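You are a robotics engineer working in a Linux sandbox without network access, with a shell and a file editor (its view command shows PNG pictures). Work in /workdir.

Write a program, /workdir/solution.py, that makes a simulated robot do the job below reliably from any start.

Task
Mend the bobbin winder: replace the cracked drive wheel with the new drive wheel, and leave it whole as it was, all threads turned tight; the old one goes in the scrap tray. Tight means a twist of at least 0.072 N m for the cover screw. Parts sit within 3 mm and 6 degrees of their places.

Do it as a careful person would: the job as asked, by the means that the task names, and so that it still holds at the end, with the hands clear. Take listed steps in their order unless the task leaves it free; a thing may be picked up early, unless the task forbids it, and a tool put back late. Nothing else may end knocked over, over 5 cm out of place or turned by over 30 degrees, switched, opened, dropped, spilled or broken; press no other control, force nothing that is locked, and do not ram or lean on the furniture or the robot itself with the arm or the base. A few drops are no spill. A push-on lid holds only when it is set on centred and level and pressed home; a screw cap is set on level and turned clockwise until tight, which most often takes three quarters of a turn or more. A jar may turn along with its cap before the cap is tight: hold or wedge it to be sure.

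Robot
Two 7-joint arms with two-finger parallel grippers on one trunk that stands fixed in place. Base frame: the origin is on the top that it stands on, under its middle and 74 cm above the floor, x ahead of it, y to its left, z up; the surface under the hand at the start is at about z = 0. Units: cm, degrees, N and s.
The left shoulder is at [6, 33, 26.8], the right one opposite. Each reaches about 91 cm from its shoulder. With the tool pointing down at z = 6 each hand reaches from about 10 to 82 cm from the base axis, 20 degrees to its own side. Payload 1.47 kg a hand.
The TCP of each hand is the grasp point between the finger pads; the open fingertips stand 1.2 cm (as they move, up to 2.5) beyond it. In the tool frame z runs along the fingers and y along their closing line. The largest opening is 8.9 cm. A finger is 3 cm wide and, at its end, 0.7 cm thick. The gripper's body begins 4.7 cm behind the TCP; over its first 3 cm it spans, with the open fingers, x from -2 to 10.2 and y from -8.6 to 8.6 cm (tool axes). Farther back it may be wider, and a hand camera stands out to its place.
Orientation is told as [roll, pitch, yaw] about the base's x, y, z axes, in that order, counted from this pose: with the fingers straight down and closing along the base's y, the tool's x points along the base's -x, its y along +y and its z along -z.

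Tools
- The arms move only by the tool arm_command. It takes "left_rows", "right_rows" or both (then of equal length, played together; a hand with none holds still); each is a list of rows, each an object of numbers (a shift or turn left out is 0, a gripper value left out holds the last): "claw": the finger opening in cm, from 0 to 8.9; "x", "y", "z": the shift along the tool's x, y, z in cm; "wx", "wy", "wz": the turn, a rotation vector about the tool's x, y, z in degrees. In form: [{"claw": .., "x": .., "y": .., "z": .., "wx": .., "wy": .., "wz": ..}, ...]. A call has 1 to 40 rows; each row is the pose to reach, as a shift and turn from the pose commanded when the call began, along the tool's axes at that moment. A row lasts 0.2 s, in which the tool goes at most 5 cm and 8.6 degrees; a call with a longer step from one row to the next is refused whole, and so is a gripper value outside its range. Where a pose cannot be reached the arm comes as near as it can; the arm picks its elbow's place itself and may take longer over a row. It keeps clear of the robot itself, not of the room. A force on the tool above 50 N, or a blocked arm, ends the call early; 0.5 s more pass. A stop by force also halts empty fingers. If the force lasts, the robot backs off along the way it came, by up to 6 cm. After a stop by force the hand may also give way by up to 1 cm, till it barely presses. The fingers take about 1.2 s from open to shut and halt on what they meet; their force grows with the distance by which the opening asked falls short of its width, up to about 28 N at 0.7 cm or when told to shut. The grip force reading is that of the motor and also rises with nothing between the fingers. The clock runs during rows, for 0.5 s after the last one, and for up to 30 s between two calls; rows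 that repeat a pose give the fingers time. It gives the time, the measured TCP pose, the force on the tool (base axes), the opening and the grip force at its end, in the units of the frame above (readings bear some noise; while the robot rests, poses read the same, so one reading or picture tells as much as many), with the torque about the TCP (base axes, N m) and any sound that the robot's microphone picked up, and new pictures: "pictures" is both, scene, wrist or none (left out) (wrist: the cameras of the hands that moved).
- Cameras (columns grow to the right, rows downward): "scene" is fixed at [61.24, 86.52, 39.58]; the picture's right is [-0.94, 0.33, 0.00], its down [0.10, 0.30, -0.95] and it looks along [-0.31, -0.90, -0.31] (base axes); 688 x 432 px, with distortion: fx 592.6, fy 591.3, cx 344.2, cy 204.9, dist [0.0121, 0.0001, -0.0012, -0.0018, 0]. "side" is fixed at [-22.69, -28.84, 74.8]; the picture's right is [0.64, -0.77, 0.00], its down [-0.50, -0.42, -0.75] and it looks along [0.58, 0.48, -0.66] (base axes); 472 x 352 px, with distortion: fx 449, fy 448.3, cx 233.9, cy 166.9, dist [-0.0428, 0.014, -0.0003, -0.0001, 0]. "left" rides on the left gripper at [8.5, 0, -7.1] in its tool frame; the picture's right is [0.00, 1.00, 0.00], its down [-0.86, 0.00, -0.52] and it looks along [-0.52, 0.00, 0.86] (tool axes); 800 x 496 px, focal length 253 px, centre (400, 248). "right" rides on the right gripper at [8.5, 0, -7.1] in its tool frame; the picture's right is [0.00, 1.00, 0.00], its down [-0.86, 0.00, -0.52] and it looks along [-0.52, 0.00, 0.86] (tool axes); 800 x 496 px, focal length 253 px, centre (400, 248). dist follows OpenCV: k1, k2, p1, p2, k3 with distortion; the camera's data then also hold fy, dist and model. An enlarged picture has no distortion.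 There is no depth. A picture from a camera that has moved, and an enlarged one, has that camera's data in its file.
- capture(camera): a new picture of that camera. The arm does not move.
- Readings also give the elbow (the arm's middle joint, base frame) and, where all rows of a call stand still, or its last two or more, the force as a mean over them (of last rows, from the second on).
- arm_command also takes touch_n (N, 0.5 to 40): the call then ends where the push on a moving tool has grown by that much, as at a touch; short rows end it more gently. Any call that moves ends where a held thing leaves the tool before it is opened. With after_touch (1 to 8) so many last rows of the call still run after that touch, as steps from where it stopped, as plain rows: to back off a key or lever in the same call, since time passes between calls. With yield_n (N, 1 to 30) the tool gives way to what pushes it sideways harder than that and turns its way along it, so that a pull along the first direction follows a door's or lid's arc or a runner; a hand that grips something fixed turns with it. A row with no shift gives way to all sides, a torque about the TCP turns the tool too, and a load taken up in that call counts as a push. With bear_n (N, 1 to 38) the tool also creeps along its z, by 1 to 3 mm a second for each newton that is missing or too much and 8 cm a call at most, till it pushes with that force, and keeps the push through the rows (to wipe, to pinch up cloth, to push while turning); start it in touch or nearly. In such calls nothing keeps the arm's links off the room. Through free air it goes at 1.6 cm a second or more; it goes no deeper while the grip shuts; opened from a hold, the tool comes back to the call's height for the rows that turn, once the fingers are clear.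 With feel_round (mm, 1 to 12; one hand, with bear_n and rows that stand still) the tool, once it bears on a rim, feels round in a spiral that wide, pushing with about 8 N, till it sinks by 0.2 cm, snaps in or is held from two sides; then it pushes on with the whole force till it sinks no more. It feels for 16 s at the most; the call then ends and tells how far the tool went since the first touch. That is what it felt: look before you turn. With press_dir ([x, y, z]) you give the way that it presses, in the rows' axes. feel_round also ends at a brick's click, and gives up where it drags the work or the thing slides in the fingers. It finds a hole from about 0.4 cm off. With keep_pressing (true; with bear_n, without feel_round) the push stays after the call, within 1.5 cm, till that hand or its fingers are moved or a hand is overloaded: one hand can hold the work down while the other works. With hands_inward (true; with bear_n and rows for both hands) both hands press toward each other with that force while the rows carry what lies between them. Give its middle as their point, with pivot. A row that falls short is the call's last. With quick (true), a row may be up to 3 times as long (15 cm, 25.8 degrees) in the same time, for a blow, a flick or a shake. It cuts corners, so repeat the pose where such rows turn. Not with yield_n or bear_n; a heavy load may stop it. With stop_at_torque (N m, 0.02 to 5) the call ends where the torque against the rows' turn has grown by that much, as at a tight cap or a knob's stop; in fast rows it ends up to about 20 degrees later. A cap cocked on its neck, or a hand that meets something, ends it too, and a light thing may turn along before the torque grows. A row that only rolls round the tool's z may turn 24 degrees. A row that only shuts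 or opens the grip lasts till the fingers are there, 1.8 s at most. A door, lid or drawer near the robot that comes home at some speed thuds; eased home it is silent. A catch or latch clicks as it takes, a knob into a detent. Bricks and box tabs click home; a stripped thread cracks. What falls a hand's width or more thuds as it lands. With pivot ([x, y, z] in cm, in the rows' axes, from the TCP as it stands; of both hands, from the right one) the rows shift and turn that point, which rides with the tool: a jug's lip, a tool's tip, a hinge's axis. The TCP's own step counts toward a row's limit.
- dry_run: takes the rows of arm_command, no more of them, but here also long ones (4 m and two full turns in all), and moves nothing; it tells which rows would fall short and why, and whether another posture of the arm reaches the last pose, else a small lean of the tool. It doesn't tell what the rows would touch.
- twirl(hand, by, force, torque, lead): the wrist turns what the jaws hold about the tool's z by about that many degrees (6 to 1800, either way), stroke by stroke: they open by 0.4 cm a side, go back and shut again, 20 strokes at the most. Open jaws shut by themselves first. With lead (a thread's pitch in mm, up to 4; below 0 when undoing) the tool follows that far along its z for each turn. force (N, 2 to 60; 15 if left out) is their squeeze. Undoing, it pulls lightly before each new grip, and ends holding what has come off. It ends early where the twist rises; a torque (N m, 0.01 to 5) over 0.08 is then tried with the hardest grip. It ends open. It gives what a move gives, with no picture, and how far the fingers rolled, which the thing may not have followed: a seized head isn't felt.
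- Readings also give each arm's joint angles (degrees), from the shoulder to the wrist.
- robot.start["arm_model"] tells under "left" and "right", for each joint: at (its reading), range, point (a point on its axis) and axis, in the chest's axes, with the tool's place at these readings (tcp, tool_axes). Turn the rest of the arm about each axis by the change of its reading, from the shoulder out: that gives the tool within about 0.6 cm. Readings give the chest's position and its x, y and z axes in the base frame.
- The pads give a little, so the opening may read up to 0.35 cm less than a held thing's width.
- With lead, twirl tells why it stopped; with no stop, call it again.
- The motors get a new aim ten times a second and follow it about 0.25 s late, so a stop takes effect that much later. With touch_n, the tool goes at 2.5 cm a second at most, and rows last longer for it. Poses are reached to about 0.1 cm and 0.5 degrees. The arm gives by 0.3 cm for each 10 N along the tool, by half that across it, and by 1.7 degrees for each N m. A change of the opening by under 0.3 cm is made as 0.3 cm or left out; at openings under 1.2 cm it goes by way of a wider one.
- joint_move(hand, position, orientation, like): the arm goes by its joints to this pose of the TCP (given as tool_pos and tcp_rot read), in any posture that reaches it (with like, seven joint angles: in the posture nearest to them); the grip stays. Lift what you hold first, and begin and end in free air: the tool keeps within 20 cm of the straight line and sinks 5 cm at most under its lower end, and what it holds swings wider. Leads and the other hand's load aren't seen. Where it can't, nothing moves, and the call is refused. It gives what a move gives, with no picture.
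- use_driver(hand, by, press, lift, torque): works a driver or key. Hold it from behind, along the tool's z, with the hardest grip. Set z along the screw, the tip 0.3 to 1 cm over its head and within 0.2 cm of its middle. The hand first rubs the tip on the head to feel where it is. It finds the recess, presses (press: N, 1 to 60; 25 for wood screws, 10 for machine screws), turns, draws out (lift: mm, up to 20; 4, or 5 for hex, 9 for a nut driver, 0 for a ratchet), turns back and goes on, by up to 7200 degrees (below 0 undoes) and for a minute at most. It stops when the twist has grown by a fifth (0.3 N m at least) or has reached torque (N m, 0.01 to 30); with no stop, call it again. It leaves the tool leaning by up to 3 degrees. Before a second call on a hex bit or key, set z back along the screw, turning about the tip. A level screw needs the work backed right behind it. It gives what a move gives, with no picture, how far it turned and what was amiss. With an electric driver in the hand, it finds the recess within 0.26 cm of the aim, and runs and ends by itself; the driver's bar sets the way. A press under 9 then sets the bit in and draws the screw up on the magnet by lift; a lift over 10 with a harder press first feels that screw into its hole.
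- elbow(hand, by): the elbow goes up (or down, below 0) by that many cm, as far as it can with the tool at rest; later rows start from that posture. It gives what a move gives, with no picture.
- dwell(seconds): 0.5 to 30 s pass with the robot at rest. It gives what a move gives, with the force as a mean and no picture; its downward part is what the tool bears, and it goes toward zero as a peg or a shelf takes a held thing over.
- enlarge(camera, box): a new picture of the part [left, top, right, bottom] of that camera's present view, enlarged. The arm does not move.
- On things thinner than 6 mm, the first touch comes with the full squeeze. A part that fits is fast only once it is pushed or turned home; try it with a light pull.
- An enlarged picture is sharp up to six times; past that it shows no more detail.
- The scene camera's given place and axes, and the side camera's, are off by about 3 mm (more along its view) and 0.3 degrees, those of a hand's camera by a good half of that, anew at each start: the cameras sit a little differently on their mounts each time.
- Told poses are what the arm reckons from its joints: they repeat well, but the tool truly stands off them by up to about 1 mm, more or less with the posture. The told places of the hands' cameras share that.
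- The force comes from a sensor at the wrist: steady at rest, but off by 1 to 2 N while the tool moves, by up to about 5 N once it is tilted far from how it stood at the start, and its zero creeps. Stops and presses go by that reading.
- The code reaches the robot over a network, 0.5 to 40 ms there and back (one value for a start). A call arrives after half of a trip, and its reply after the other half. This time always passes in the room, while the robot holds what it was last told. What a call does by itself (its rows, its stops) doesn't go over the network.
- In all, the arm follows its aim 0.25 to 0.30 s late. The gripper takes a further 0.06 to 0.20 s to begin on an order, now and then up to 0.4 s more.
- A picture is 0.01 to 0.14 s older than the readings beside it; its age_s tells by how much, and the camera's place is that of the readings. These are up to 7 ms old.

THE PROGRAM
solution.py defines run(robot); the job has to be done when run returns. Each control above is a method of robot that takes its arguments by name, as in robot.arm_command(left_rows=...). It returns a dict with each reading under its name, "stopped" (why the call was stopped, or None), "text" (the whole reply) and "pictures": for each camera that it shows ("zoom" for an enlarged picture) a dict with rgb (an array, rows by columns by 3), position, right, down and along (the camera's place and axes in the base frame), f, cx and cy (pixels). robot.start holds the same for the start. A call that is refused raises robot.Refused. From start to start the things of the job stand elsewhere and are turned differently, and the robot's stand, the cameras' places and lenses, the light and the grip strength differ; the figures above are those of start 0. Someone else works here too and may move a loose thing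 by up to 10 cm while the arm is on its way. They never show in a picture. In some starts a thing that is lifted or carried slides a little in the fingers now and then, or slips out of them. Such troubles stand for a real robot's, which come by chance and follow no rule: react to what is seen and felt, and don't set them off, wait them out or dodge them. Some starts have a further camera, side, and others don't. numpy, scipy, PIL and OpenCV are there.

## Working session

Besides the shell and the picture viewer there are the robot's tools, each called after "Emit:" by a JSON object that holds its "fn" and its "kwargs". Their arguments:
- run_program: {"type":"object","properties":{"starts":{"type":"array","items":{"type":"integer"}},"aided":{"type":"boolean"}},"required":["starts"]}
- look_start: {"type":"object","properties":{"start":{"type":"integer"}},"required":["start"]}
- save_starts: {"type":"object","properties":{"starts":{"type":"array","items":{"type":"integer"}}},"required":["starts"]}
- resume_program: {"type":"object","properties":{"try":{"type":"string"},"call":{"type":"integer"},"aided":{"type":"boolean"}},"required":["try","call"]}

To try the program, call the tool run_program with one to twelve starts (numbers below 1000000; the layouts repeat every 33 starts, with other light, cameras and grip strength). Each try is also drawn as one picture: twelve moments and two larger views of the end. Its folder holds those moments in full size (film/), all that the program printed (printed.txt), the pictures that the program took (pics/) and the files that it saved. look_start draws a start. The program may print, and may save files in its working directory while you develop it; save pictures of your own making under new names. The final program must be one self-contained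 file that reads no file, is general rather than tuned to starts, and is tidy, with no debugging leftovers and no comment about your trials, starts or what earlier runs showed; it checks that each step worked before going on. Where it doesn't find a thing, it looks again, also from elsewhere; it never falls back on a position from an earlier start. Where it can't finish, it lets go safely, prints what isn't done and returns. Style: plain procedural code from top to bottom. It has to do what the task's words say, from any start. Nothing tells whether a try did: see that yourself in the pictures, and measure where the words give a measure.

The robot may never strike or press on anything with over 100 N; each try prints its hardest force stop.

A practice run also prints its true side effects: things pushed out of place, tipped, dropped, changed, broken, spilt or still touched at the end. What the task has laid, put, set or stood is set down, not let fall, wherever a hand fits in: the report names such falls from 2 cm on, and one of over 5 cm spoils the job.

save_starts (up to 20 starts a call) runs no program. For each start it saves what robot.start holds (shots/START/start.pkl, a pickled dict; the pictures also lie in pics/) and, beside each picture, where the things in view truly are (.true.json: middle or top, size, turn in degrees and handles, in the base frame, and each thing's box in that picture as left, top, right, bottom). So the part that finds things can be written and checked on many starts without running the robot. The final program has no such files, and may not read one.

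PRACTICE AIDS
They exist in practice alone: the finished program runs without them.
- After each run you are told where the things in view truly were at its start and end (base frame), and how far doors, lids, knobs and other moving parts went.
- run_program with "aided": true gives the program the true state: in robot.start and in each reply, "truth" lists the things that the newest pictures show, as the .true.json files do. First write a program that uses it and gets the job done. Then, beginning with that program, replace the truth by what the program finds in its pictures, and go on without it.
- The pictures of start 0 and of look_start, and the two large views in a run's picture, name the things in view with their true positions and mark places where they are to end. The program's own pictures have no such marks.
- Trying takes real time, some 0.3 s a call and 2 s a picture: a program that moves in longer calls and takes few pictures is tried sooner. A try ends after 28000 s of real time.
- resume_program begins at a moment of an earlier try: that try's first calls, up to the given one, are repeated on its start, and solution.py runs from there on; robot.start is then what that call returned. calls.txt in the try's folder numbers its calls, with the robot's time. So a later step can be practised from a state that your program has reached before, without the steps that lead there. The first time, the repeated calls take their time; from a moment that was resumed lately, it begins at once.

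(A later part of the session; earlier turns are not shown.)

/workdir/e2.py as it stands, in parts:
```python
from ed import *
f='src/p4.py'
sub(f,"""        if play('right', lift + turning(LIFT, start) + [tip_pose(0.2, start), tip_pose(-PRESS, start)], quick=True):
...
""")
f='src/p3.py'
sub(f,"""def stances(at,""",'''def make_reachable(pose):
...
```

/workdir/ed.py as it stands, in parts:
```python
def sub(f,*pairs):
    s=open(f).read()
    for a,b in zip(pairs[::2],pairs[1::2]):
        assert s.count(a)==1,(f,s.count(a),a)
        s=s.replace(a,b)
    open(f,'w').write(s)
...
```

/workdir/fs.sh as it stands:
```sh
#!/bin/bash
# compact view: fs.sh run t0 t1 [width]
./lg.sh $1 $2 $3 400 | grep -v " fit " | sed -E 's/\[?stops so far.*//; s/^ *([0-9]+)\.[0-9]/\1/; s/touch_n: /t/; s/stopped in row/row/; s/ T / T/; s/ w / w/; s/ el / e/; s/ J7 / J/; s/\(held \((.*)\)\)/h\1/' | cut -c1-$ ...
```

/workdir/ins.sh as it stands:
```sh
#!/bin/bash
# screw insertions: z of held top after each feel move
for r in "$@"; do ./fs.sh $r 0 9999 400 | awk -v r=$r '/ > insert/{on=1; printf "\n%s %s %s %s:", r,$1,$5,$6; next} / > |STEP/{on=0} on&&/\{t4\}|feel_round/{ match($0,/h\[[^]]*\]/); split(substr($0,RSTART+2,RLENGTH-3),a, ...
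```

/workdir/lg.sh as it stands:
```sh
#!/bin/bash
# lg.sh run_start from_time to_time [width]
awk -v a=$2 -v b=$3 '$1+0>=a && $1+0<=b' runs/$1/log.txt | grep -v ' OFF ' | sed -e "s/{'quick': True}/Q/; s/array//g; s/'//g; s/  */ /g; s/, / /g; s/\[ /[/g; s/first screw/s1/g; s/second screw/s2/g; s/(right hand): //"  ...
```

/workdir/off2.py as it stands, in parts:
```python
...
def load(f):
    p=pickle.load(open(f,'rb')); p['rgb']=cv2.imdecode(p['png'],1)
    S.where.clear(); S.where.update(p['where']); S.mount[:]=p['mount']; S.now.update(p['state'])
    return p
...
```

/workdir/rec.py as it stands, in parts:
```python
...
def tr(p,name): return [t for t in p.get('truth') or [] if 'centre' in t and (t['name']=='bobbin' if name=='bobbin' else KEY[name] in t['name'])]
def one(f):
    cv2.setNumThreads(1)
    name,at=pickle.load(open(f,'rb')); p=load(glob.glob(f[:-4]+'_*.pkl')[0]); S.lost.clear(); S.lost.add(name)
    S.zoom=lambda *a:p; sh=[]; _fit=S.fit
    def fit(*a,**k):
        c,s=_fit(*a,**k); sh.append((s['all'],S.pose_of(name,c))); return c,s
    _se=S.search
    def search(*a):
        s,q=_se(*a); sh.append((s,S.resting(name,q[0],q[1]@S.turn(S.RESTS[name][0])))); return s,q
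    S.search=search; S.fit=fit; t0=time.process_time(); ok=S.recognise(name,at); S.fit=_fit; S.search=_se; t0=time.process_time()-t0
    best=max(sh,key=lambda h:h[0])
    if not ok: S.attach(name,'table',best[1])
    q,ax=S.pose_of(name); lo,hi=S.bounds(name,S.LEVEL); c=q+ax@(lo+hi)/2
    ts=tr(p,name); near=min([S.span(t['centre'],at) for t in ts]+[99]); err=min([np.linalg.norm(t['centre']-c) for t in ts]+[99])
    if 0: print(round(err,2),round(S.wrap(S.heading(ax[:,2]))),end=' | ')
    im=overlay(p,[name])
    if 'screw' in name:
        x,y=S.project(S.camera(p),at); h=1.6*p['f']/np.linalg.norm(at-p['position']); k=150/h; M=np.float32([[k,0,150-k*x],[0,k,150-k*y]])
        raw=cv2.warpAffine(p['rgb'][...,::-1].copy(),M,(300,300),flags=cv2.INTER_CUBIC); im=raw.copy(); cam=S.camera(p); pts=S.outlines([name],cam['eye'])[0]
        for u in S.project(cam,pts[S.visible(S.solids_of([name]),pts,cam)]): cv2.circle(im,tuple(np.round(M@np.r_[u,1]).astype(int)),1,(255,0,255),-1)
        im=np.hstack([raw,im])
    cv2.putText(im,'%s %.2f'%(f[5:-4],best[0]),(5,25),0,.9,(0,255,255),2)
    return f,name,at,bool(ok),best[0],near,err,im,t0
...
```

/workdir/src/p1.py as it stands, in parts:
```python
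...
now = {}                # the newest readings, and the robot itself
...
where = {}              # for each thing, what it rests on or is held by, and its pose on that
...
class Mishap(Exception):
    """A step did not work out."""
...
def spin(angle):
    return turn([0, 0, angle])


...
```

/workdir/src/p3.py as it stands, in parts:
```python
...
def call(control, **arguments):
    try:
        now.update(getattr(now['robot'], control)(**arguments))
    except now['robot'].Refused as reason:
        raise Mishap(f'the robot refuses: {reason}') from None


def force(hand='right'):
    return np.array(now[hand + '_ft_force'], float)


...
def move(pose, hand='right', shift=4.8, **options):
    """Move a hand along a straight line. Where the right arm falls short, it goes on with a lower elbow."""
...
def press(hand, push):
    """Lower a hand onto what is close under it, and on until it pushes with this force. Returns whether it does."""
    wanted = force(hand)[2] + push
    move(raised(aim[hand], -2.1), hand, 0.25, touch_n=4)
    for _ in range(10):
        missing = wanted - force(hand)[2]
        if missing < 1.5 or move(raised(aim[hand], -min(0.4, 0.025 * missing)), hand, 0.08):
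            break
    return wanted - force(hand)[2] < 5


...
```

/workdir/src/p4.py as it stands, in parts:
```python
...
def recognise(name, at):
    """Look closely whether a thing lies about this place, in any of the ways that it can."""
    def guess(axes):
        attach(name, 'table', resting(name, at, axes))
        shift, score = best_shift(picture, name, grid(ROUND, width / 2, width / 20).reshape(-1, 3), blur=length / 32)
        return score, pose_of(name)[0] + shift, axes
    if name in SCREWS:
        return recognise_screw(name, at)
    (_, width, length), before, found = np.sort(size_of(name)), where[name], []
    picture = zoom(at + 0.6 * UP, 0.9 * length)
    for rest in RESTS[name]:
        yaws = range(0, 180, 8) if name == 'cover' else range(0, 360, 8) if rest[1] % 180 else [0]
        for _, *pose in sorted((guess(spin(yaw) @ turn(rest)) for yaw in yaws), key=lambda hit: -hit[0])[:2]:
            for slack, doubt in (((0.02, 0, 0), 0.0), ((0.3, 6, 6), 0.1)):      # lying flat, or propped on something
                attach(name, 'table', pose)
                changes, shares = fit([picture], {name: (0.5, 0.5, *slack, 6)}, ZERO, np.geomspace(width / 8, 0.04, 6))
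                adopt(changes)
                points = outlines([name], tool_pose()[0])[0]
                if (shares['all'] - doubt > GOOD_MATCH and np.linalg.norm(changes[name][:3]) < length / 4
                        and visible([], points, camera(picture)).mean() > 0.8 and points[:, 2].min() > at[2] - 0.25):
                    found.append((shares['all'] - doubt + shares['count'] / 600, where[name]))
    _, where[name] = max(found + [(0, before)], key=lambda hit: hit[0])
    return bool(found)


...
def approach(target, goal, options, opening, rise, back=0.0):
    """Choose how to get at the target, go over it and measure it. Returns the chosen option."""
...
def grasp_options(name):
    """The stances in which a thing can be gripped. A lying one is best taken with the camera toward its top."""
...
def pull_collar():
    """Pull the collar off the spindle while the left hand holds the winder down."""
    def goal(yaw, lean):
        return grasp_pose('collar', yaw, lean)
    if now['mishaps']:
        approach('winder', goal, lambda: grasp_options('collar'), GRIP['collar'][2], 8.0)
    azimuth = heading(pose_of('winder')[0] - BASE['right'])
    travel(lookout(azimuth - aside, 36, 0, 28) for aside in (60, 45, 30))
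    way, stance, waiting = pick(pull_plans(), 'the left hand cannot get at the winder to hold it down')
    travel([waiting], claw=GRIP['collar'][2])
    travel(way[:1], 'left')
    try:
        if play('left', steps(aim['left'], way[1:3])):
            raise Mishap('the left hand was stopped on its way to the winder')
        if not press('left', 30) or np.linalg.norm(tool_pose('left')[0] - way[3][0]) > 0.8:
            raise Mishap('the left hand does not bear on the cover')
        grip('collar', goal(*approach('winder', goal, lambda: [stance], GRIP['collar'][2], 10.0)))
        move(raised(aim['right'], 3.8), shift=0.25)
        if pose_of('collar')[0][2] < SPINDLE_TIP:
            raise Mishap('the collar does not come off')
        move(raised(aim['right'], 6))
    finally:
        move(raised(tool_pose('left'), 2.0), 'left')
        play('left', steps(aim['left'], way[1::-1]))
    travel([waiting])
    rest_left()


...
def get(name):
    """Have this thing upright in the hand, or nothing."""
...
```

Emit:
{"fn": "run_program", "kwargs": {"starts": [101,102,104,106,107,110,111,113,117,121], "aided": true}}

```text
start 101: the program ran to its end; ended at 774 s after 596 calls; force stops 0; side effects: none; picture: runs/075_start101/film.png
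truly, at the start (base frame, cm): bobbin winder middle [14.2, -17.8, 5.5], turned -50.0 degrees; new drive wheel middle [24.4, -4.5, 1.1], turned -119.0 degrees; wheel cover middle [12.2, -15.5, 6.9], turned -50.0 degrees; bobbin middle [12.2, -15.5, 10.0], turned -50.0 degrees; cover screw middle [9.4, -12.2, 8.0], turned -50.0 degrees; cover screw middle [15.1, -18.9, 8.0], turned -50.0 degrees; bobbin collar middle [12.2, -15.5, 9.0], turned -50.0 degrees; cross screwdriver middle [49.2, -31.7, 7.8], turned -45.0 degrees; leaflet middle [49.7, 3.1, 13.3], turned -35.0 degrees; scrap tray middle [16.5, 3.5, 1.1], turned -30.0 degrees
truly, at the end (base frame, cm): bobbin winder middle [14.1, -17.9, 5.5], turned -49.0 degrees; new drive wheel middle [12.2, -15.7, 6.9], turned -74.0 degrees; wheel cover middle [12.2, -15.7, 6.9], turned -50.0 degrees; bobbin middle [12.2, -15.7, 10.0], turned -38.0 degrees; cover screw middle [9.3, -12.3, 8.0], turned -4.0 degrees; cover screw middle [15.0, -19.0, 8.0], turned 49.0 degrees; bobbin collar middle [12.2, -15.7, 9.0], turned 13.0 degrees; scrap top [16.5, 3.6, 0.4], turned -30.0 degrees; scrap tray middle [16.5, 3.6, 1.1], turned -30.0 degrees; leaflet middle [49.7, 3.1, 13.3], turned -35.0 degrees; cross screwdriver middle [49.3, -31.8, 7.8], turned -45.0 degrees
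The bobbin winder is mended.
t 774.3 cpu 30

start 102: the program ran to its end; ended at 770 s after 568 calls; force stops 0; side effects: none; picture: runs/075_start102/film.png
truly, at the start (base frame, cm): bobbin winder middle [31.3, -11.2, 5.5], turned -47.0 degrees; new drive wheel middle [28.4, -32.7, 1.1], turned 72.0 degrees; wheel cover middle [29.2, -9.0, 6.9], turned -47.0 degrees; bobbin middle [29.2, -9.0, 10.0], turned -47.0 degrees; cover screw middle [26.3, -5.8, 8.0], turned -47.0 degrees; cover screw middle [32.2, -12.3, 8.0], turned -47.0 degrees; bobbin collar middle [29.2, -9.0, 9.0], turned -47.0 degrees; scrap top [15.6, -16.6, 0.4], turned -53.0 degrees; leaflet middle [51.2, 4.9, 13.3], turned -44.0 degrees; cross screwdriver middle [51.9, -30.0, 7.8], turned -41.0 degrees; scrap tray middle [15.6, -16.6, 1.1], turned -53.0 degrees
truly, at the end (base frame, cm): bobbin winder middle [31.3, -11.2, 5.5], turned -47.0 degrees; new drive wheel middle [29.2, -8.9, 6.9], turned 179.0 degrees; wheel cover middle [29.2, -8.8, 6.9], turned -47.0 degrees; bobbin middle [29.2, -8.9, 10.0], turned -35.0 degrees; cover screw middle [26.2, -5.7, 8.0], turned -24.0 degrees; cover screw middle [32.2, -12.2, 8.0], turned 15.0 degrees; bobbin collar middle [29.2, -9.0, 9.0], turned 16.0 degrees; cracked drive wheel middle [15.5, -16.6, 1.5], turned -95.0 degrees; scrap top [15.6, -16.6, 0.4], turned -53.0 degrees; scrap tray middle [15.6, -16.6, 1.1], turned -53.0 degrees; leaflet middle [51.2, 4.9, 13.3], turned -44.0 degrees; cross screwdriver middle [51.9, -29.9, 7.8], turned -40.0 degrees
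The bobbin winder is mended.
t 769.9 cpu 54

start 104: the program ran to its end; ended at 763 s after 598 calls; force stops 1, the hardest at 60 N; side effects: none; picture: runs/075_start104/film.png
truly, at the start (base frame, cm): bobbin winder middle [29.6, -14.6, 5.5], turned -23.0 degrees; new drive wheel middle [12.5, -40.7, 1.1], turned 105.0 degrees; wheel cover middle [26.9, -13.5, 6.9], turned -23.0 degrees; bobbin middle [26.9, -13.5, 10.0], turned -23.0 degrees; cover screw middle [22.8, -11.7, 8.0], turned -23.0 degrees; cover screw middle [30.9, -15.2, 8.0], turned -23.0 degrees; bobbin collar middle [26.9, -13.5, 9.0], turned -23.0 degrees; scrap top [18.8, 5.2, 0.4], turned -63.0 degrees; cross screwdriver middle [44.9, -35.2, 7.8], turned -52.0 degrees; leaflet middle [51.2, -0.8, 13.3], turned -58.0 degrees; scrap tray middle [18.8, 5.2, 1.1], turned -63.0 degrees
truly, at the end (base frame, cm): bobbin winder middle [29.7, -14.7, 5.5], turned -23.0 degrees; new drive wheel middle [26.9, -13.5, 6.9], turned 118.0 degrees; wheel cover middle [27.0, -13.5, 6.9], turned -24.0 degrees; bobbin middle [26.9, -13.5, 10.0], turned -27.0 degrees; cover screw middle [22.8, -11.8, 8.0], turned 40.0 degrees; cover screw middle [30.9, -15.2, 8.0], turned 69.0 degrees; bobbin collar middle [26.9, -13.5, 9.0], turned 26.0 degrees; cracked drive wheel middle [19.0, 5.2, 1.5], turned 36.0 degrees; scrap top [18.8, 5.2, 0.4], turned -63.0 degrees; cross screwdriver middle [44.6, -35.4, 7.8], turned -47.0 degrees; leaflet middle [51.2, -0.8, 13.3], turned -58.0 degrees; scrap tray middle [18.8, 5.2, 1.1], turned -63.0 degrees
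The bobbin winder is mended.
t 763.3 cpu 42

start 106: the program ran to its end; ended at 791 s after 589 calls; force stops 0; side effects: none; picture: runs/075_start106/film.png
truly, at the start (base frame, cm): bobbin winder middle [34.6, -14.1, 5.5], turned -24.0 degrees; new drive wheel middle [26.5, -37.1, 1.1], turned -106.0 degrees; wheel cover middle [31.9, -12.9, 6.9], turned -24.0 degrees; bobbin middle [31.9, -12.9, 10.0], turned -24.0 degrees; cover screw middle [27.8, -11.1, 8.0], turned -24.0 degrees; cover screw middle [35.9, -14.7, 8.0], turned -24.0 degrees; bobbin collar middle [31.9, -12.9, 9.0], turned -24.0 degrees; scrap top [15.3, -1.0, 0.4], turned -49.0 degrees; leaflet middle [54.8, -2.1, 13.3], turned -44.0 degrees; cross screwdriver middle [52.8, -33.6, 7.8], turned -51.0 degrees; scrap tray middle [15.3, -1.0, 1.1], turned -49.0 degrees
truly, at the end (base frame, cm): bobbin winder middle [34.6, -14.2, 5.5], turned -24.0 degrees; new drive wheel middle [31.9, -13.0, 6.9], turned -86.0 degrees; wheel cover middle [31.9, -12.9, 6.9], turned 156.0 degrees; bobbin middle [31.9, -12.9, 10.0], turned -29.0 degrees; cover screw middle [27.9, -11.1, 8.0], turned 61.0 degrees; cover screw middle [35.9, -14.8, 8.0], turned 60.0 degrees; bobbin collar middle [31.9, -13.0, 9.0], turned 0.0 degrees; cracked drive wheel middle [15.4, -1.1, 1.5], turned 36.0 degrees; scrap top [15.3, -1.0, 0.4], turned -49.0 degrees; leaflet middle [54.8, -2.1, 13.3], turned -44.0 degrees; scrap tray middle [15.3, -1.0, 1.1], turned -49.0 degrees; cross screwdriver middle [52.9, -33.7, 7.8], turned -55.0 degrees
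Trying again: the cover slipped out of the fingers.
  t 344.4 step 6
The bobbin winder is mended.
t 791.5 cpu 66

start 107: the program ran to its end; ended at 742 s after 563 calls; force stops 0; side effects: none; picture: runs/075_start107/film.png
truly, at the start (base frame, cm): bobbin winder middle [34.6, -17.0, 5.5], turned -3.0 degrees; new drive wheel middle [38.2, -45.8, 1.1], turned 40.0 degrees; wheel cover middle [31.6, -16.8, 6.9], turned -3.0 degrees; bobbin middle [31.6, -16.8, 10.0], turned -3.0 degrees; cover screw middle [36.0, -17.0, 8.0], turned -3.0 degrees; bobbin collar middle [31.6, -16.8, 9.0], turned -3.0 degrees; scrap top [16.9, -3.8, 0.4], turned -58.0 degrees; cross screwdriver middle [51.2, -29.6, 7.8], turned -42.0 degrees; leaflet middle [47.0, 11.9, 13.3], turned -39.0 degrees
truly, at the end (base frame, cm): bobbin winder middle [34.5, -17.2, 5.5], turned -3.0 degrees; wheel cover middle [31.4, -17.0, 6.9], turned -4.0 degrees; bobbin middle [31.6, -17.0, 10.0], turned -4.0 degrees; cover screw middle [27.1, -16.8, 8.0], turned 18.0 degrees; cover screw middle [35.9, -17.2, 8.0], turned 55.0 degrees; bobbin collar middle [31.5, -17.0, 9.0], turned 54.0 degrees; cracked drive wheel middle [17.0, -3.7, 1.5], turned 37.0 degrees; scrap top [17.0, -3.7, 0.4], turned -58.0 degrees; cross screwdriver middle [51.3, -29.7, 7.8], turned -35.0 degrees; scrap tray middle [17.0, -3.7, 1.1], turned -58.0 degrees; leaflet middle [47.0, 11.9, 13.3], turned -39.0 degrees
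The bobbin winder is mended.
t 741.6 cpu 43

start 110: the program ran to its end; ended at 745 s after 570 calls; force stops 1, the hardest at 60 N; side effects: none; picture: runs/075_start110/film.png
truly, at the start (base frame, cm): bobbin winder middle [37.0, -19.7, 5.5], turned -36.0 degrees; new drive wheel middle [47.0, -39.3, 1.1], turned 64.0 degrees; wheel cover middle [34.6, -18.0, 6.9], turned -36.0 degrees; bobbin middle [34.6, -18.0, 10.0], turned -36.0 degrees; cover screw middle [31.0, -15.4, 8.0], turned -36.0 degrees; cover screw middle [38.2, -20.6, 8.0], turned -36.0 degrees; bobbin collar middle [34.6, -18.0, 9.0], turned -36.0 degrees; scrap top [19.2, -4.5, 0.4], turned -66.0 degrees; leaflet middle [48.9, -2.3, 13.3], turned -34.0 degrees; cross screwdriver middle [53.9, -29.1, 7.8], turned -40.0 degrees; scrap tray middle [19.2, -4.5, 1.1], turned -66.0 degrees
truly, at the end (base frame, cm): bobbin winder middle [36.9, -19.7, 5.5], turned -36.0 degrees; new drive wheel middle [34.5, -18.0, 6.9], turned 74.0 degrees; wheel cover middle [34.5, -18.0, 6.9], turned -37.0 degrees; bobbin middle [34.5, -18.0, 10.0], turned -32.0 degrees; cover screw middle [30.9, -15.4, 8.0], turned 8.0 degrees; cover screw middle [38.1, -20.6, 8.0], turned 25.0 degrees; bobbin collar middle [34.5, -18.0, 9.0], turned -5.0 degrees; cracked drive wheel middle [19.1, -4.5, 1.5], turned 37.0 degrees; scrap top [19.2, -4.4, 0.4], turned -66.0 degrees; leaflet middle [48.9, -2.3, 13.3], turned -34.0 degrees; cross screwdriver middle [54.0, -29.3, 7.8], turned -38.0 degrees; scrap tray middle [19.2, -4.4, 1.1], turned -66.0 degrees
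The bobbin winder is mended.
t 744.6 cpu 58

start 111: the program ran to its end; ended at 772 s after 565 calls; force stops 0; side effects: none; picture: runs/075_start111/film.png
truly, at the start (base frame, cm): bobbin winder middle [32.9, -13.7, 5.5], turned -4.0 degrees; new drive wheel middle [40.5, -38.9, 1.1], turned -108.0 degrees; wheel cover middle [29.9, -13.4, 6.9], turned -4.0 degrees; bobbin middle [29.9, -13.4, 10.0], turned -4.0 degrees; cover screw middle [25.5, -13.1, 8.0], turned -4.0 degrees; cover screw middle [34.3, -13.8, 8.0], turned -4.0 degrees; bobbin collar middle [29.9, -13.4, 9.0], turned -4.0 degrees; scrap top [16.5, -2.0, 0.4], turned -27.0 degrees; leaflet middle [52.5, 9.0, 13.3], turned -30.0 degrees; cross screwdriver middle [52.3, -24.5, 7.8], turned -38.0 degrees; scrap tray middle [16.5, -2.0, 1.1], turned -27.0 degrees
truly, at the end (base frame, cm): bobbin winder middle [32.9, -13.7, 5.5], turned -5.0 degrees; new drive wheel middle [29.9, -13.5, 6.9], turned -67.0 degrees; wheel cover middle [29.8, -13.5, 6.9], turned -5.0 degrees; bobbin middle [29.9, -13.5, 10.0], turned 0.0 degrees; cover screw middle [25.5, -13.1, 8.0], turned 54.0 degrees; cover screw middle [34.3, -13.8, 8.0], turned 43.0 degrees; bobbin collar middle [29.9, -13.5, 9.0], turned 54.0 degrees; cracked drive wheel middle [16.6, -1.9, 1.5], turned 35.0 degrees; scrap top [16.5, -1.9, 0.4], turned -27.0 degrees; cross screwdriver middle [52.2, -24.6, 7.8], turned -38.0 degrees; scrap tray middle [16.5, -1.9, 1.1], turned -27.0 degrees; leaflet middle [52.5, 9.0, 13.3], turned -30.0 degrees
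The bobbin winder is mended.
t 771.9 cpu 70

start 113: the program ran to its end; ended at 773 s after 564 calls; force stops 0; side effects: none; picture: runs/075_start113/film.png
truly, at the start (base frame, cm): bobbin winder middle [23.5, -8.6, 5.5], turned -2.0 degrees; new drive wheel middle [26.7, -28.1, 1.1], turned -121.0 degrees; wheel cover middle [20.5, -8.5, 6.9], turned -2.0 degrees; bobbin middle [20.5, -8.5, 10.0], turned -2.0 degrees; cover screw middle [16.1, -8.3, 8.0], turned -2.0 degrees; cover screw middle [24.9, -8.7, 8.0], turned -2.0 degrees; bobbin collar middle [20.5, -8.5, 9.0], turned -2.0 degrees; scrap top [11.4, 14.0, 0.4], turned -82.0 degrees; cross screwdriver middle [42.5, -24.9, 7.8], turned -46.0 degrees; leaflet middle [44.6, 3.1, 13.3], turned -47.0 degrees
truly, at the end (base frame, cm): bobbin winder middle [23.4, -8.7, 5.5], turned -2.0 degrees; new drive wheel middle [20.4, -8.6, 6.9], turned -117.0 degrees; wheel cover middle [20.3, -8.6, 6.9], turned -2.0 degrees; bobbin middle [20.4, -8.6, 10.0], turned -5.0 degrees; cover screw middle [16.0, -8.5, 8.0], turned 75.0 degrees; cover screw middle [24.8, -8.8, 8.0], turned 54.0 degrees; bobbin collar middle [20.4, -8.6, 9.0], turned 30.0 degrees; cracked drive wheel middle [11.4, 14.1, 1.5], turned 55.0 degrees; scrap top [11.4, 14.0, 0.4], turned -82.0 degrees; cross screwdriver middle [42.5, -24.8, 7.8], turned -46.0 degrees; leaflet middle [44.6, 3.1, 13.3], turned -47.0 degrees; scrap tray middle [11.4, 14.0, 1.1], turned -82.0 degrees
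The bobbin winder is mended.
t 772.8 cpu 58

start 117: the program ran to its end; ended at 775 s after 626 calls; force stops 0; side effects: none; picture: runs/075_start117/film.png
truly, at the start (base frame, cm): bobbin winder middle [27.3, -23.9, 5.5], turned -105.0 degrees; new drive wheel middle [9.7, -16.5, 1.1], turned -28.0 degrees; wheel cover middle [28.1, -21.0, 6.9], turned -105.0 degrees; bobbin middle [28.1, -21.0, 10.0], turned -105.0 degrees; cover screw middle [29.3, -16.8, 8.0], turned -105.0 degrees; cover screw middle [26.9, -25.3, 8.0], turned -105.0 degrees; bobbin collar middle [28.1, -21.0, 9.0], turned -105.0 degrees; scrap top [20.9, -2.6, 0.4], turned 34.0 degrees; leaflet middle [49.9, -17.9, 13.3], turned -90.0 degrees; cross screwdriver middle [24.0, -46.9, 7.8], turned -89.0 degrees; scrap tray middle [20.9, -2.6, 1.1], turned 34.0 degrees
truly, at the end (base frame, cm): bobbin winder middle [27.3, -24.1, 5.5], turned -106.0 degrees; new drive wheel middle [28.1, -21.2, 6.9], turned -13.0 degrees; wheel cover middle [28.2, -21.1, 6.9], turned -107.0 degrees; bobbin middle [28.1, -21.1, 10.0], turned -90.0 degrees; cover screw middle [29.3, -16.9, 8.0], turned -16.0 degrees; cover screw middle [27.0, -25.4, 8.0], turned -56.0 degrees; bobbin collar middle [28.1, -21.2, 9.0], turned 0.0 degrees; cracked drive wheel middle [21.0, -2.6, 1.5], turned -96.0 degrees; scrap top [20.9, -2.6, 0.4], turned 34.0 degrees; leaflet middle [49.9, -17.9, 13.3], turned -90.0 degrees; cross screwdriver middle [24.0, -46.8, 7.8], turned -89.0 degrees; scrap tray middle [20.9, -2.6, 1.1], turned 34.0 degrees
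Trying again: the right arm cannot reach down there.
  t 368.2 step 8
The bobbin winder is mended.
t 775.2 cpu 40

start 121: the program ran to its end; ended at 791 s after 587 calls; force stops 0; side effects: none; picture: runs/075_start121/film.png
truly, at the start (base frame, cm): bobbin winder middle [20.1, -17.4, 5.5], turned -63.0 degrees; new drive wheel middle [5.8, -45.8, 1.1], turned 128.0 degrees; wheel cover middle [18.7, -14.7, 6.9], turned -63.0 degrees; bobbin middle [18.7, -14.7, 10.0], turned -63.0 degrees; cover screw middle [16.7, -10.8, 8.0], turned -63.0 degrees; cover screw middle [20.7, -18.7, 8.0], turned -63.0 degrees; bobbin collar middle [18.7, -14.7, 9.0], turned -63.0 degrees; scrap top [18.8, 3.2, 0.4], turned -63.0 degrees; leaflet middle [47.0, -10.6, 13.3], turned -103.0 degrees; cross screwdriver middle [27.5, -44.7, 7.8], turned -84.0 degrees; scrap tray middle [18.8, 3.2, 1.1], turned -63.0 degrees
truly, at the end (base frame, cm): bobbin winder middle [20.0, -17.4, 5.5], turned -62.0 degrees; new drive wheel middle [18.6, -14.8, 6.9], turned -64.0 degrees; wheel cover middle [18.6, -14.8, 6.9], turned -63.0 degrees; bobbin middle [18.6, -14.8, 10.0], turned -66.0 degrees; cover screw middle [16.5, -10.9, 8.0], turned 4.0 degrees; cover screw middle [20.6, -18.7, 8.0], turned 24.0 degrees; bobbin collar middle [18.6, -14.8, 9.0], turned 28.0 degrees; cracked drive wheel middle [18.9, 3.2, 1.5], turned -77.0 degrees; scrap top [18.8, 3.2, 0.4], turned -63.0 degrees; scrap tray middle [18.8, 3.2, 1.1], turned -63.0 degrees; leaflet middle [47.0, -10.6, 13.3], turned -103.0 degrees; cross screwdriver middle [27.4, -44.9, 7.8], turned -75.0 degrees
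The bobbin winder is mended.
t 791.0 cpu 72
```

```bash
cd /workdir && cp -r src src_075; for r in 104 110; do grep -n -B3 -A2 -i "above 50\|force on the tool \(rose\|was\|is\)\|exceed\|limit" runs/075_start$r/log.txt | grep -v unreach | head -8 | cut -c1-260; done; for r in runs/075_*; do echo -n "${r:14} "; grep "SCREW" $r/log.txt | awk '{printf "%s/%s/%s ", $5,$6,$7}'; echo; done; ./ins.sh 075_start{101,102,104,106,107,110,111,113,117,121} | awk '{printf "%s | ", substr($0,index($0,":")+1)} NR%4==1{print ""}' | sed -E 's/\[[^]]*\]//g; s/ +/ /g' | cut -c1-200
```

```text
562- 740.6 #568     r 4  [27.0, -13.45, 11.97] [0.2, -0.1, -139.8] F [-11.2, -9.7, 32.7] T 0.02 w 1.37 el 55 J7 -1   ['heard: snap']
563- 741.7 #569     r 3  [27.0, -13.43, 11.97] [0.3, -0.2, -139.8] F [-12.8, -11.1, 37.5] T 0.02 w 1.41 el 55 J7 -1   
564- 742.5 #570     r 1  [27.01, -13.42, 11.97] [0.3, -0.2, -139.8] F [-12.6, -11.1, 37.5] T 0.02 w 1.41 el 55 J7 -1   
565: 744.2 #571     r 1  [27.07, -13.34, 11.96] [0.0, -0.3, -139.7] F [-0.1, -1.2, 1.2] T -0.01 w 1.27 el 55 J7 -1  stopped in row 1 (right hand): the force on the tool passed its limit at 60 N (the readings are from after the stop); the commanded pose is now 
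566- 745.1 #572     r 2  [26.9, -13.56, 17.95] [0.0, 0.1, -140.2] F [-0.1, -0.3, 0.1] T -0.01 w 4.81 el 54 J7 -1   ['stops so far: 1, the hardest at 60 N']
567- 745.1 #573   fit 068_winder [0. 0. 0.] {'winder': 0.76, 'new wheel': 0.0, 'body': 0.79, 'cover': 0.99, 'collar': 0.91, 'first screw': 0.85, 'second screw': 0.86, 'all': 0.89, 'count': 449.0} ('winder', array([ 0.02,  0.01, -0.02,  0.  , -0.  ,  0.08])) ('
554- 718.9 #540     r 6  [34.65, -17.86, 12.07] [-0.1, 0.0, -159.8] F [-6.2, -3.9, 18.7] T 0.01 w 1.35 el 56 J7 4   
555- 720.6 #541     r 6  [34.65, -17.87, 12.06] [-0.1, 0.0, -159.8] F [-10.9, -4.4, 28.0] T 0.0 w 1.35 el 56 J7 4   
556- 722.0 #542     r 4  [34.64, -17.85, 11.96] [0.0, -0.1, -159.9] F [-12.3, -6.4, 31.2] T 0.0 w 1.35 el 56 J7 4   ['heard: snap']
557: 723.5 #543     r 3  [34.67, -17.84, 11.96] [0.0, -0.1, -160.1] F [0.4, -0.5, 1.1] T 0.0 w 1.25 el 56 J7 4  stopped in row 3 (right hand): the force on the tool passed its limit at 60 N (the readings are from after the stop); the commanded pose is now the 
558- 724.4 #544     r 2  [34.59, -17.97, 17.99] [0.0, 0.0, -160.1] F [0.2, 0.0, -0.3] T 0.01 w 4.75 el 55 J7 4   ['stops so far: 1, the hardest at 60 N']
559- 724.4 #545   fit 065_winder [0. 0. 0.] {'winder': 0.83, 'new wheel': 0.0, 'body': 0.91, 'cover': 0.87, 'collar': 0.91, 'first screw': 0.94, 'second screw': 0.97, 'all': 0.9, 'count': 452.0} ('winder', array([-0.02, -0.02, -0.01,  0.  , -0.  ,  0.18])) ('c
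101 0.91/0.91/13 0.91/0.91/13 0.89/0.89/14 0.91/0.91/14 0.9/0.9/14 0.9/0.9/13 0.96/0.96/13 0.89/0.89/13 
102 0.93/0.93/14 0.97/0.97/15 0.91/0.91/14 0.88/0.88/13 0.96/0.96/14 0.91/0.91/12 0.95/0.95/13 0.97/0.97/13 
104 0.9/0.9/14 0.89/0.89/13 0.87/0.87/13 0.86/0.86/13 0.86/0.86/13 0.93/0.93/14 0.93/0.93/14 0.93/0.93/14 
106 0.94/0.94/13 0.93/0.93/13 0.89/0.89/14 0.87/0.87/13 0.89/0.89/14 0.93/0.93/15 0.95/0.95/13 0.97/0.97/14 
107 0.98/0.98/13 0.9/0.9/13 0.92/0.92/13 0.95/0.95/13 0.93/0.93/13 0.93/0.93/13 0.91/0.91/13 0.92/0.92/13 
110 0.95/0.95/14 0.99/0.99/14 0.77/0.85/12 0.85/0.85/11 0.96/0.96/13 0.97/0.97/13 0.92/0.92/14 0.92/0.92/14 
111 0.94/0.94/13 0.92/0.92/13 0.97/0.97/13 0.97/0.97/13 0.75/0.95/14 0.93/0.93/14 0.95/0.95/14 0.92/0.92/12 
113 0.9/0.9/13 0.99/0.99/13 0.99/0.99/13 0.87/0.87/13 0.94/0.94/14 0.86/0.86/14 0.87/0.87/13 0.97/0.97/13 
117 0.93/0.93/14 0.93/0.93/13 0.98/0.98/13 0.93/0.93/13 0.89/0.89/13 0.97/0.97/14 0.96/0.96/13 0.94/0.94/14 
121 0.96/0.96/13 0.94/0.94/13 0.99/0.99/14 0.94/0.94/13 0.89/0.89/13 0.95/0.95/14 0.92/0.92/14 0.97/0.97/14 
 | 
 4.91 | 4.92 | 9.29 | 9.65 R9.27 | 
 5.61 R4.88 | 4.89 | 9.59 R9.22 | 9.28 | 
 4.88 | 4.87 | 9.66 R9.24 | 9.28 | 
 4.9 | 4.87 | 9.7 R9.29 | 9.31 | 
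 4.88 | 4.86 | 9.98 R9.23 | 9.26 | 
 4.95 | 4.9 | 9.29 | 9.69 R9.27 | 
 4.9 | 4.96 | 9.32 | 9.67 R9.25 | 
 4.91 | 4.89 | 9.74 R9.3 | 9.28 | 
 4.89 | 4.91 | 9.28 | 9.68 R9.31 | 
 4.9 | 4.87 | 9.67 R9.24 | 9.29 | 
```

```bash
cd /workdir && ./fs.sh 075_start106 330 385 190 | grep -v unreach | head -40
```

```text
331 #215 r 8 {t4} [50.36 -30.73 6.8] [0.3 -13.5 -70.7] F [-0.5 0.1 0.9] T0.0 w0.93 e55 J-83 h[50.42 -30.96 4.87] row 8 TOUCH 
331 #216 SCREW 23 0.87 0.87 13 [-0.03 0.04 -0.01] [50.47 -30.98 4.08] ([50.5 -30.9 4.1] 1)
333 #217 r 1 [50.36 -30.73 6.8] [0.3 -13.5 -70.7] F [-0.3 0.0 0.0] T0.0 w2.0 e55 J-83 
334 #218 r 2 [49.81 -29.62 11.94] [0.1 -13.7 -70.6] F [-0.6 -0.3 -0.1] T0.0 w2.0 e56 J-85 
334 #219 STEP cover park ()
334 #219 > take cover 
337 #222 r 11 Q [31.83 -13.03 16.6] [-0.3 -0.1 -23.6] F [-0.1 -0.7 0.2] T0.0 w8.03 e56 J-120 
337 #223 measured winder True [31.83 -13.02 -0.03] -24.1 [4.9 4.9] [(in winder [34.6 -14.2 5.5] -24.0 0) (ive wheel [26.5 -37.1 1.1] -106.0 0) (eel cover [31.9 -13.0 7.0] -24.0 0) (bobbin [3
338 #225 r 1 Q [31.82 -13.04 13.66] [-0.2 -0.1 -23.7] F [-0.1 -0.5 0.3] T0.01 w8.03 e56 J-120 
339 #227 r 1 [31.92 -13.0 11.1] [0.0 0.2 -23.7] F [0.1 -0.7 0.4] T0.0 w8.03 e56 J-121 
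340 #228 r 5 {t5} [31.87 -13.05 8.58] [0.0 0.2 -23.7] F [-0.2 -0.3 0.5] T0.0 w8.03 e56 J-120 
342 #229 r 1 [31.87 -13.04 8.59] [0.0 0.2 -23.7] F [-0.1 -0.4 0.7] T-0.01 w5.8 e56 J-120 
344 #230 r 17 {t12} [31.84 -13.06 11.16] [0.1 0.1 -23.7] F [0.3 -0.1 0.5] T0.0 w3.77 e56 J-121 h[31.81 -13.09 8.06] row 7 the held thing left the tool; the commanded pose is now the measured
344 #230 MISHAP <run_path>.Mishap: the cover slipped out of the fingers
344 #232 truth [(in winder [34.6 -14.2 5.5] -24.0 0) (ive wheel [26.5 -37.1 1.1] -106.0 0) (eel cover [31.9 -13.0 7.0] -24.0 0) (bobbin [34.9 -29.9 0.6] -64.0 0) (ver screw [50.5 -30.9 4.1] 
346 #233 r 1 [31.84 -13.06 11.18] [0.1 0.1 -23.7] F [0.1 -0.1 0.1] T0.0 w6.76 e56 J-120 
348 #234 r 2 {t10} [31.85 -13.04 16.16] [0.1 0.1 -23.7] F [-0.1 -0.3 0.4] T0.01 w6.76 e56 J-121 
349 #235 elbow [0.1 -36.3 55.79]
349 #235 > take cover 
349 #236 STRAYS 026_wide cover 1 [10.86 -31.45 0. ] cpu 0.9
349 #237 RECOG 27 cover [10.86 -31.45 0. ] False [([31.9 -13.0 7.0] 0)] cpu 2.6
349 #237 > hunt cover 
354 #240 r 6 Q [31.73 -13.12 28.0] [0.0 11.9 -142.6] F [0.1 0.2 0.7] T0.0 w8.76 e51 J-16 
354 #241 STRAYS 028_wide cover 2 [31.33 -15.32 5.47] [32.8 -11.13 5.47] cpu 1.3
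354 #242 RECOG 29 cover [31.33 -15.32 5.47] True [31.83 -13.05 6.92] 0 [([31.9 -13.0 7.0] 0)] cpu 5.7
364 #246 r 6 Q [31.81 -13.05 16.51] [0.0 -0.2 -23.4] F [0.0 -0.3 0.3] T0.01 w7.95 e56 J-120 
364 #247 measured winder True [31.8 -13.02 -0.02] -24.1 [4.9 4.9] [(in winder [34.6 -14.2 5.5] -24.0 0) (ive wheel [26.5 -37.1 1.1] -106.0 0) (eel cover [31.9 -13.0 7.0] -24.0 0) (bobbin [34
365 #249 r 1 Q [31.78 -13.04 13.59] [0.0 0.1 -23.6] F [0.2 -0.9 -0.1] T0.0 w7.95 e56 J-120 
366 #251 r 1 [31.72 -13.11 11.08] [0.0 0.2 -23.6] F [-0.2 -0.6 0.1] T0.01 w7.95 e56 J-120 
367 #252 r 5 {t5} [31.83 -13.04 8.61] [0.1 0.1 -23.6] F [0.2 -0.3 0.3] T0.0 w7.95 e56 J-120 
369 #253 r 1 [31.83 -13.03 8.62] [0.1 0.1 -23.6] F [-0.7 -0.8 2.9] T0.02 w5.8 e56 J-120 
373 #254 r 17 {t12} [31.84 -13.06 15.42] [0.2 0.1 -23.6] F [-0.1 -0.2 -0.4] T0.0 w5.8 e56 J-120 h[31.81 -13.09 12.31] 
377 #258 r 13 Q [40.71 -44.18 5.31] [0.1 0.3 179.8] F [-0.1 -0.3 -0.1] T0.01 w5.8 e56 J-18 h[40.74 -44.13 2.2 ] 
380 #260 r 11 {t3} [40.74 -44.04 3.14] [0.1 0.2 -180.0] F [0.2 0.1 0.8] T0.0 w5.8 e56 J-18 h[40.76 -43.99 0.03] row 11 TOUCH 
381 #261 r 1 [40.74 -44.04 3.14] [0.1 0.2 180.0] F [-0.1 0.0 0.5] T0.0 w8.03 e56 J-18 
382 #262 r 2 [40.67 -44.03 9.55] [0.2 0.3 -180.0] F [0.0 -0.2 0.2] T-0.01 w8.03 e57 J-16 
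382 #263 STEP old wheel scrap ()
382 #263 > take old wheel 
```

```bash
cd /workdir && for r in runs/0{48,58,73,75}_*; do awk -v r=${r:14} '/STEP None press_collar/{on=1; printf "%s:",r; next} /STEP/{on=0} on&&/ F \[/{match($0,/F \[[^]]*\]/); split(substr($0,RSTART+3,RLENGTH-4),a,", "); match($0,/\[[^]]*\] \[/); split(substr($0,RSTART+1,RLENGTH-4),p,", "); if (a[3]>3||/limit/) printf " %d@%s%s%s", a[3], substr(p[3],2), (/snap/?"S":""), (/limit/?"!":"")} END{print ""}' $r/log.txt; done | cut -c1-130; grep -h -o "heard: [a-z, ]*" runs/0{58,73,75}_*/log.txt | sort | uniq -c; python3 - <<'E'
import pickle
print(pickle.load(open('/workdir/shots/0/start.pkl','rb')).keys())
E
```

```text
65: 9@2.07 17@1.96S 28@1.96 32@1.96 37@1.96

67: 10@2.03 18@1.93S 28@1.92 33@1.92 38@1.92
68: 8@2.06 18@2.04 26@1.95S 33@1.95 35@1.95 38@1.95
69: 10@2.1 19@2.09 28@1.97S 33@1.97 37@1.97 40@1.97
71: 8@2.05 18@2.04 26@1.95S 34@1.95 37@1.95 37@1.95
72: 10@2.01 19@2.01 30@1.99 33@1.91S 36@1.91 37@1.91
73: 9@2.06 19@2.04 28@2.02 31@1.9S 36@1.9 36@1.9 38@1.9
75: 10@2.06 20@2.07 29@2.06 34@2.05 35@1.96S 37@1.96
76: 8@2.03 18@2.01 28@2.0 32@1.91S 35@1.91 38@1.91
77: 9@1.93 19@1.93 29@1.92 34@1.94 36@1.94 39@1.94
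88: 9@2.01 19@1.99 28@1.91S 35@1.9 38@1.9
89: 10@2.0 19@1.99 28@1.89S 32@1.89 37@1.89
90: 9@2.03 19@2.01 26@1.93S 34@1.92 36@1.92 39@1.92
91: 10@2.06 20@2.04 28@1.95S 33@1.95 39@1.95
92: 10@1.94 20@1.94 30@1.93 35@1.93 38@1.93
93: 7@2.05 17@2.04 26@2.02 31@1.92S 36@1.92
94: 8@2.04 17@1.93S 26@1.93 34@1.93 37@1.92
95: 10@2.04 20@2.03 28@1.92S 32@1.92 37@1.92
96: 10@2.01 17@1.9S 26@1.9 32@1.9 37@1.9
97: 8@2.05 17@1.92S 27@1.92 34@1.92 37@1.91 37@1.91 40@1.91

99: 8@2.03 17@2.02 27@2.01 31@1.91S 34@1.91 38@1.91
100: 11@1.89 21@1.89 31@1.9 35@1.9 38@1.89
105: 10@1.94 21@1.93 31@1.93 35@1.93 37@1.93 37@1.93 39@1.92

120: 10@2.08 20@2.06 28@1.98S 33@1.98 35@1.98 38@1.98
101: 8@2.01 18@2.0 28@1.99 32@1.89S 36@1.89 36@1.89 39@1.89
102: 9@2.0 18@1.99 26@1.89S 34@1.89 36@1.89 39@1.89
104: 9@2.07 19@2.05 29@2.04 32@1.97S 37@1.97 37@1.97 1@1.96!
106: 10@2.01 20@2.0 27@1.88S 35@1.88 36@1.88 36@1.88 40@1.88
107: 8@2.05 18@2.03 29@2.01 34@2.0 34@1.91S 39@1.9
110: 8@2.08 18@2.07 28@2.06 31@1.96S 1@1.96!
111: 8@2.06 19@2.04 26@1.94S 34@1.93 36@1.93 36@1.93 38@1.93
113: 8@1.93 16@1.84S 26@1.84 33@1.84 36@1.83 35@1.83 38@1.83
117: 10@2.02 20@2.03 30@2.01 33@2.0 34@1.93S 37@1.92
121: 9@2.06 19@2.05 29@1.94S 34@1.94 35@1.93 38@1.94
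     26 heard: pop
     24 heard: snap
      1 heard: thud
dict_keys(['stopped', 'text', 'time_s', 'left_tool_pos', 'left_tcp_rot', 'left_ft_force', 'left_wrist_torque', 'left_width', 'left_finger_force', 'left_joint angles', 'left_elbow', 'right_tool_pos', 'right_tcp_rot', 'right_ft_force', 'right_wrist_torque', 'right_width', 'right_finger_force', 'right_joint angles', 'right_elbow', 'chest position', 'chest axes', 'pictures', 'arm_model'])
```

```bash
cd /workdir && python3 - <<'E'
from ed import *
sub('src/p3.py',"""        raise Mishap(f'the robot refuses: {reason}') from None
""","""        raise Mishap(f'the robot refuses: {reason}') from None
    if 'heard:' in now['text']:
        now['snapped'] = 'snap' in now['text'].partition('heard:')[2]
""",
'''and on until it pushes with this force. Returns whether it does."""''','''until it pushes with this force or something snaps home."""''',
"if missing < 1.5 or move(","if missing < 1.5 or now.get('snapped') or move(")
sub('src/p4.py',"""    if now['mishaps']:
        approach('winder', goal, lambda: grasp_options('collar')""","""    now['snapped'] = False
    if now['mishaps']:
        approach('winder', goal, lambda: grasp_options('collar')""",
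"""    _, where[name] = max(found + [(0, before)], key=lambda hit: hit[0])
    return bool(found)""","""    _, (support, at, axes) = max(found + [(0, before)], key=lambda hit: hit[0])
    is_reversed = name == 'cover' and axes[:, 0] @ before[2][:, 0] < 0      # its two ends look alike
    where[name] = support, at, axes @ spin(180 * is_reversed)
    return bool(found)""")
E
python3 rec.py '05[2-5]*/*' screw | tail -12 | cut -c1-200; cp /tmp/v.png /tmp/v0.png
sed 's/^def one(f):/S.recognise_screw=None\nimport re\nexec(re.search(r"def recognise\\(name.*?\\n\\n\\n",src,re.S).group(0).replace("if name in SCREWS:","if 0:"),S.__dict__)\ndef one(f):/' rec.py > rec2.py; python3 rec2.py '05[2-5]*/*' screw | tail -22 | cut -c1-200
```

```text
FN 055_start80/026 first screw [ 29.73 -32.38   0.  ] 0.06 near 0.0 err 0.7
FN 055_start80/032 first screw [ 29.7  -32.33   0.  ] 0.23 near 0.1 err 0.5
FN 055_start80/034 first screw [ 29.26 -32.57   0.  ] 0.32 near 0.5 err 0.2
FN 055_start80/038 first screw [ 29.73 -32.32   0.  ] 0.28 near 0.1 err 0.3
FP 055_start80/041 first screw [ 30.6  -13.33   5.55] 0.54 near 19.1 err 20.5
FP 055_start81/035 second screw [ 52.77 -37.6    0.  ] 0.61 near 0.2 err 0.4
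FP 055_start81/040 second screw [ 52.79 -38.13   0.  ] 0.65 near 0.0 err 0.6
FP 055_start81/045 second screw [ 52.91 -38.56   0.  ] 0.63 near 0.1 err 0.7
FP 055_start86/067 first screw [47.06 32.29  0.  ] 0.50 near 27.7 err 27.8
FP 055_start86/163 first screw [47.03 32.14  0.  ] 0.47 near 27.6 err 27.7
FP 055_start86/258 first screw [47.06 32.07  0.  ] 0.51 near 27.5 err 27.7
{'TP': 93, 'FP': 17, 'FN': 6, 'TN': 429} cpu 0.4 TP shares [0.45 0.46 0.48 0.5  0.51 0.52 0.52 0.53] other [0.51 0.52 0.54 0.55 0.62 0.63 0.64 0.65]
FP 055_start78/204 second screw [ 56.24 -23.09   0.  ] 0.85 near 7.3 err 8.2
FP 055_start78/206 second screw [12.87  5.74  0.  ] 0.68 near 40.5 err 40.4
FN 055_start80/025 first screw [ 29.79 -32.38   0.  ] 0.59 near 0.1 err 0.1
FP 055_start80/026 first screw [ 29.73 -32.38   0.  ] 0.75 near 0.0 err 0.7
FP 055_start80/031 first screw [ 29.59 -32.11   0.  ] 0.68 near 0.3 err 0.5
FP 055_start80/032 first screw [ 29.7  -32.33   0.  ] 0.77 near 0.1 err 0.7
FN 055_start80/034 first screw [ 29.26 -32.57   0.  ] 0.32 near 0.5 err 1.0
FN 055_start80/037 first screw [ 29.79 -32.27   0.  ] 0.67 near 0.2 err 0.6
FN 055_start80/038 first screw [ 29.73 -32.32   0.  ] 0.42 near 0.1 err 0.4
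FN 055_start81/034 second screw [ 52.45 -37.65   0.  ] 0.53 near 0.2 err 0.4
FN 055_start81/040 second screw [ 52.79 -38.13   0.  ] 0.69 near 0.0 err 0.7
FN 055_start81/045 second screw [ 52.91 -38.56   0.  ] 0.57 near 0.1 err 0.6
FP 055_start86/048 first screw [34.06 10.39  0.  ] 0.68 near 2.3 err 3.1
FP 055_start86/065 first screw [40.94 14.22  0.  ] 0.67 near 9.8 err 9.7
FP 055_start86/109 first screw [45.31 28.5   0.  ] 0.69 near 23.6 err 23.3
FP 055_start86/126 first screw [32.08 -3.24  0.  ] 0.67 near 4.9 err 5.4
FP 055_start86/206 first screw [46.29 30.93  0.  ] 0.66 near 26.2 err 26.2
FP 055_start86/211 first screw [43.88 24.57  0.  ] 0.67 near 19.5 err 19.8
FP 055_start86/301 first screw [44.56 26.69  0.  ] 0.67 near 21.6 err 21.7
FP 055_start86/303 first screw [45.77 29.69  0.  ] 0.74 near 24.8 err 24.5
FP 055_start86/305 first screw [43.74 24.6   0.  ] 0.68 near 19.4 err 19.5
{'TP': 62, 'FP': 26, 'FN': 46, 'TN': 411} cpu 0.4 TP shares [0.66 0.66 0.67 0.67 0.67 0.67 0.68 0.68] other [0.74 0.75 0.76 0.76 0.77 0.78 0.83 0.85]
```

```bash
cd /workdir && for f in $(grep -l "slipped out" runs/*/log.txt); do if ! grep -q "DROP" $f; then grep -B1 "MISHAP.*slipped out" $f | grep -v "^--" | sed -E 's/\[[-0-9., ]*\] F \[[^]]*\] T [-0-9.]* //; s/; the commanded.*//; s/el [0-9]+ J7 [-0-9]+//; s/.*Mishap: the (.*) slipped.*/\1/; s/ +/ /g' | paste - - | sed "s|^|${f:5:12} |" | cut -c1-210; fi; done
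```

```text
032_start10/  326.7 #250 r 11 {'quick': True} [35.28, -31.73, 8.47] w 0.0 ('held', array([ 35.28, -31.7 , 4.9 ])) stopped in row 4 (right hand): the held thing left the tool	new wheel
032_start10/  373.3 #304 r 13 {'quick': True} [30.95, -30.48, 15.66] w 1.11 ('held', array([ 30.97, -30.53, 12.5 ])) stopped in row 8 (right hand): the held thing left the tool	cover
032_start13/  274.9 #177 r 11 {'quick': True} [35.91, 3.74, 16.42] w 0.75 ('held', array([35.87, 3.74, 13.27])) stopped in row 7 (right hand): the held thing left the tool	cover
032_start2/l  105.3 #97 r 13 {'quick': True} [26.9, -13.26, 22.27] w 0.0 ('held', array([ 26.93, -13.38, 9.99])) stopped in row 9 (right hand): the held thing left the tool	driver
034_start16/  497.2 #381 r 11 {'quick': True} [30.79, -41.28, 14.07] w 1.12 ('held', array([ 30.81, -41.23, 10.95])) stopped in row 5 (right hand): the held thing left the tool	cover
034_start6/l  316.4 #224 r 7 {'quick': True} [33.22, -29.77, 12.63] w 0.0 ('held', array([ 33.21, -29.77, 9.08])) stopped in row 5 (right hand): the held thing left the tool	new wheel
034_start6/l  355.6 #275 r 14 {'quick': True} [47.97, -33.87, 15.75] w 0.96 ('held', array([ 48.02, -33.89, 12.71])) stopped in row 6 (right hand): the held thing left the tool	cover
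044_start27/  589.5 #473 r 6 {'quick': True} [31.26, -2.96, 17.62] w 0.0 ('held', array([31.3 , -2.98, 14.95])) stopped in row 6 (right hand): the held thing left the tool	collar
058_start95/  72.3 #72 r 8 {'quick': True} [41.74, -37.11, 27.98] w 0.0 ('held', array([ 42.34, -37.16, 25.39])) stopped in row 8 (right hand): the held thing left the tool	collar
075_start106  344.4 #230 r 17 {'touch_n': 12} [31.84, -13.06, 11.16] w 3.77 ('held', array([ 31.81, -13.09, 8.06])) stopped in row 7 (right hand): the held thing left the tool	cover
```

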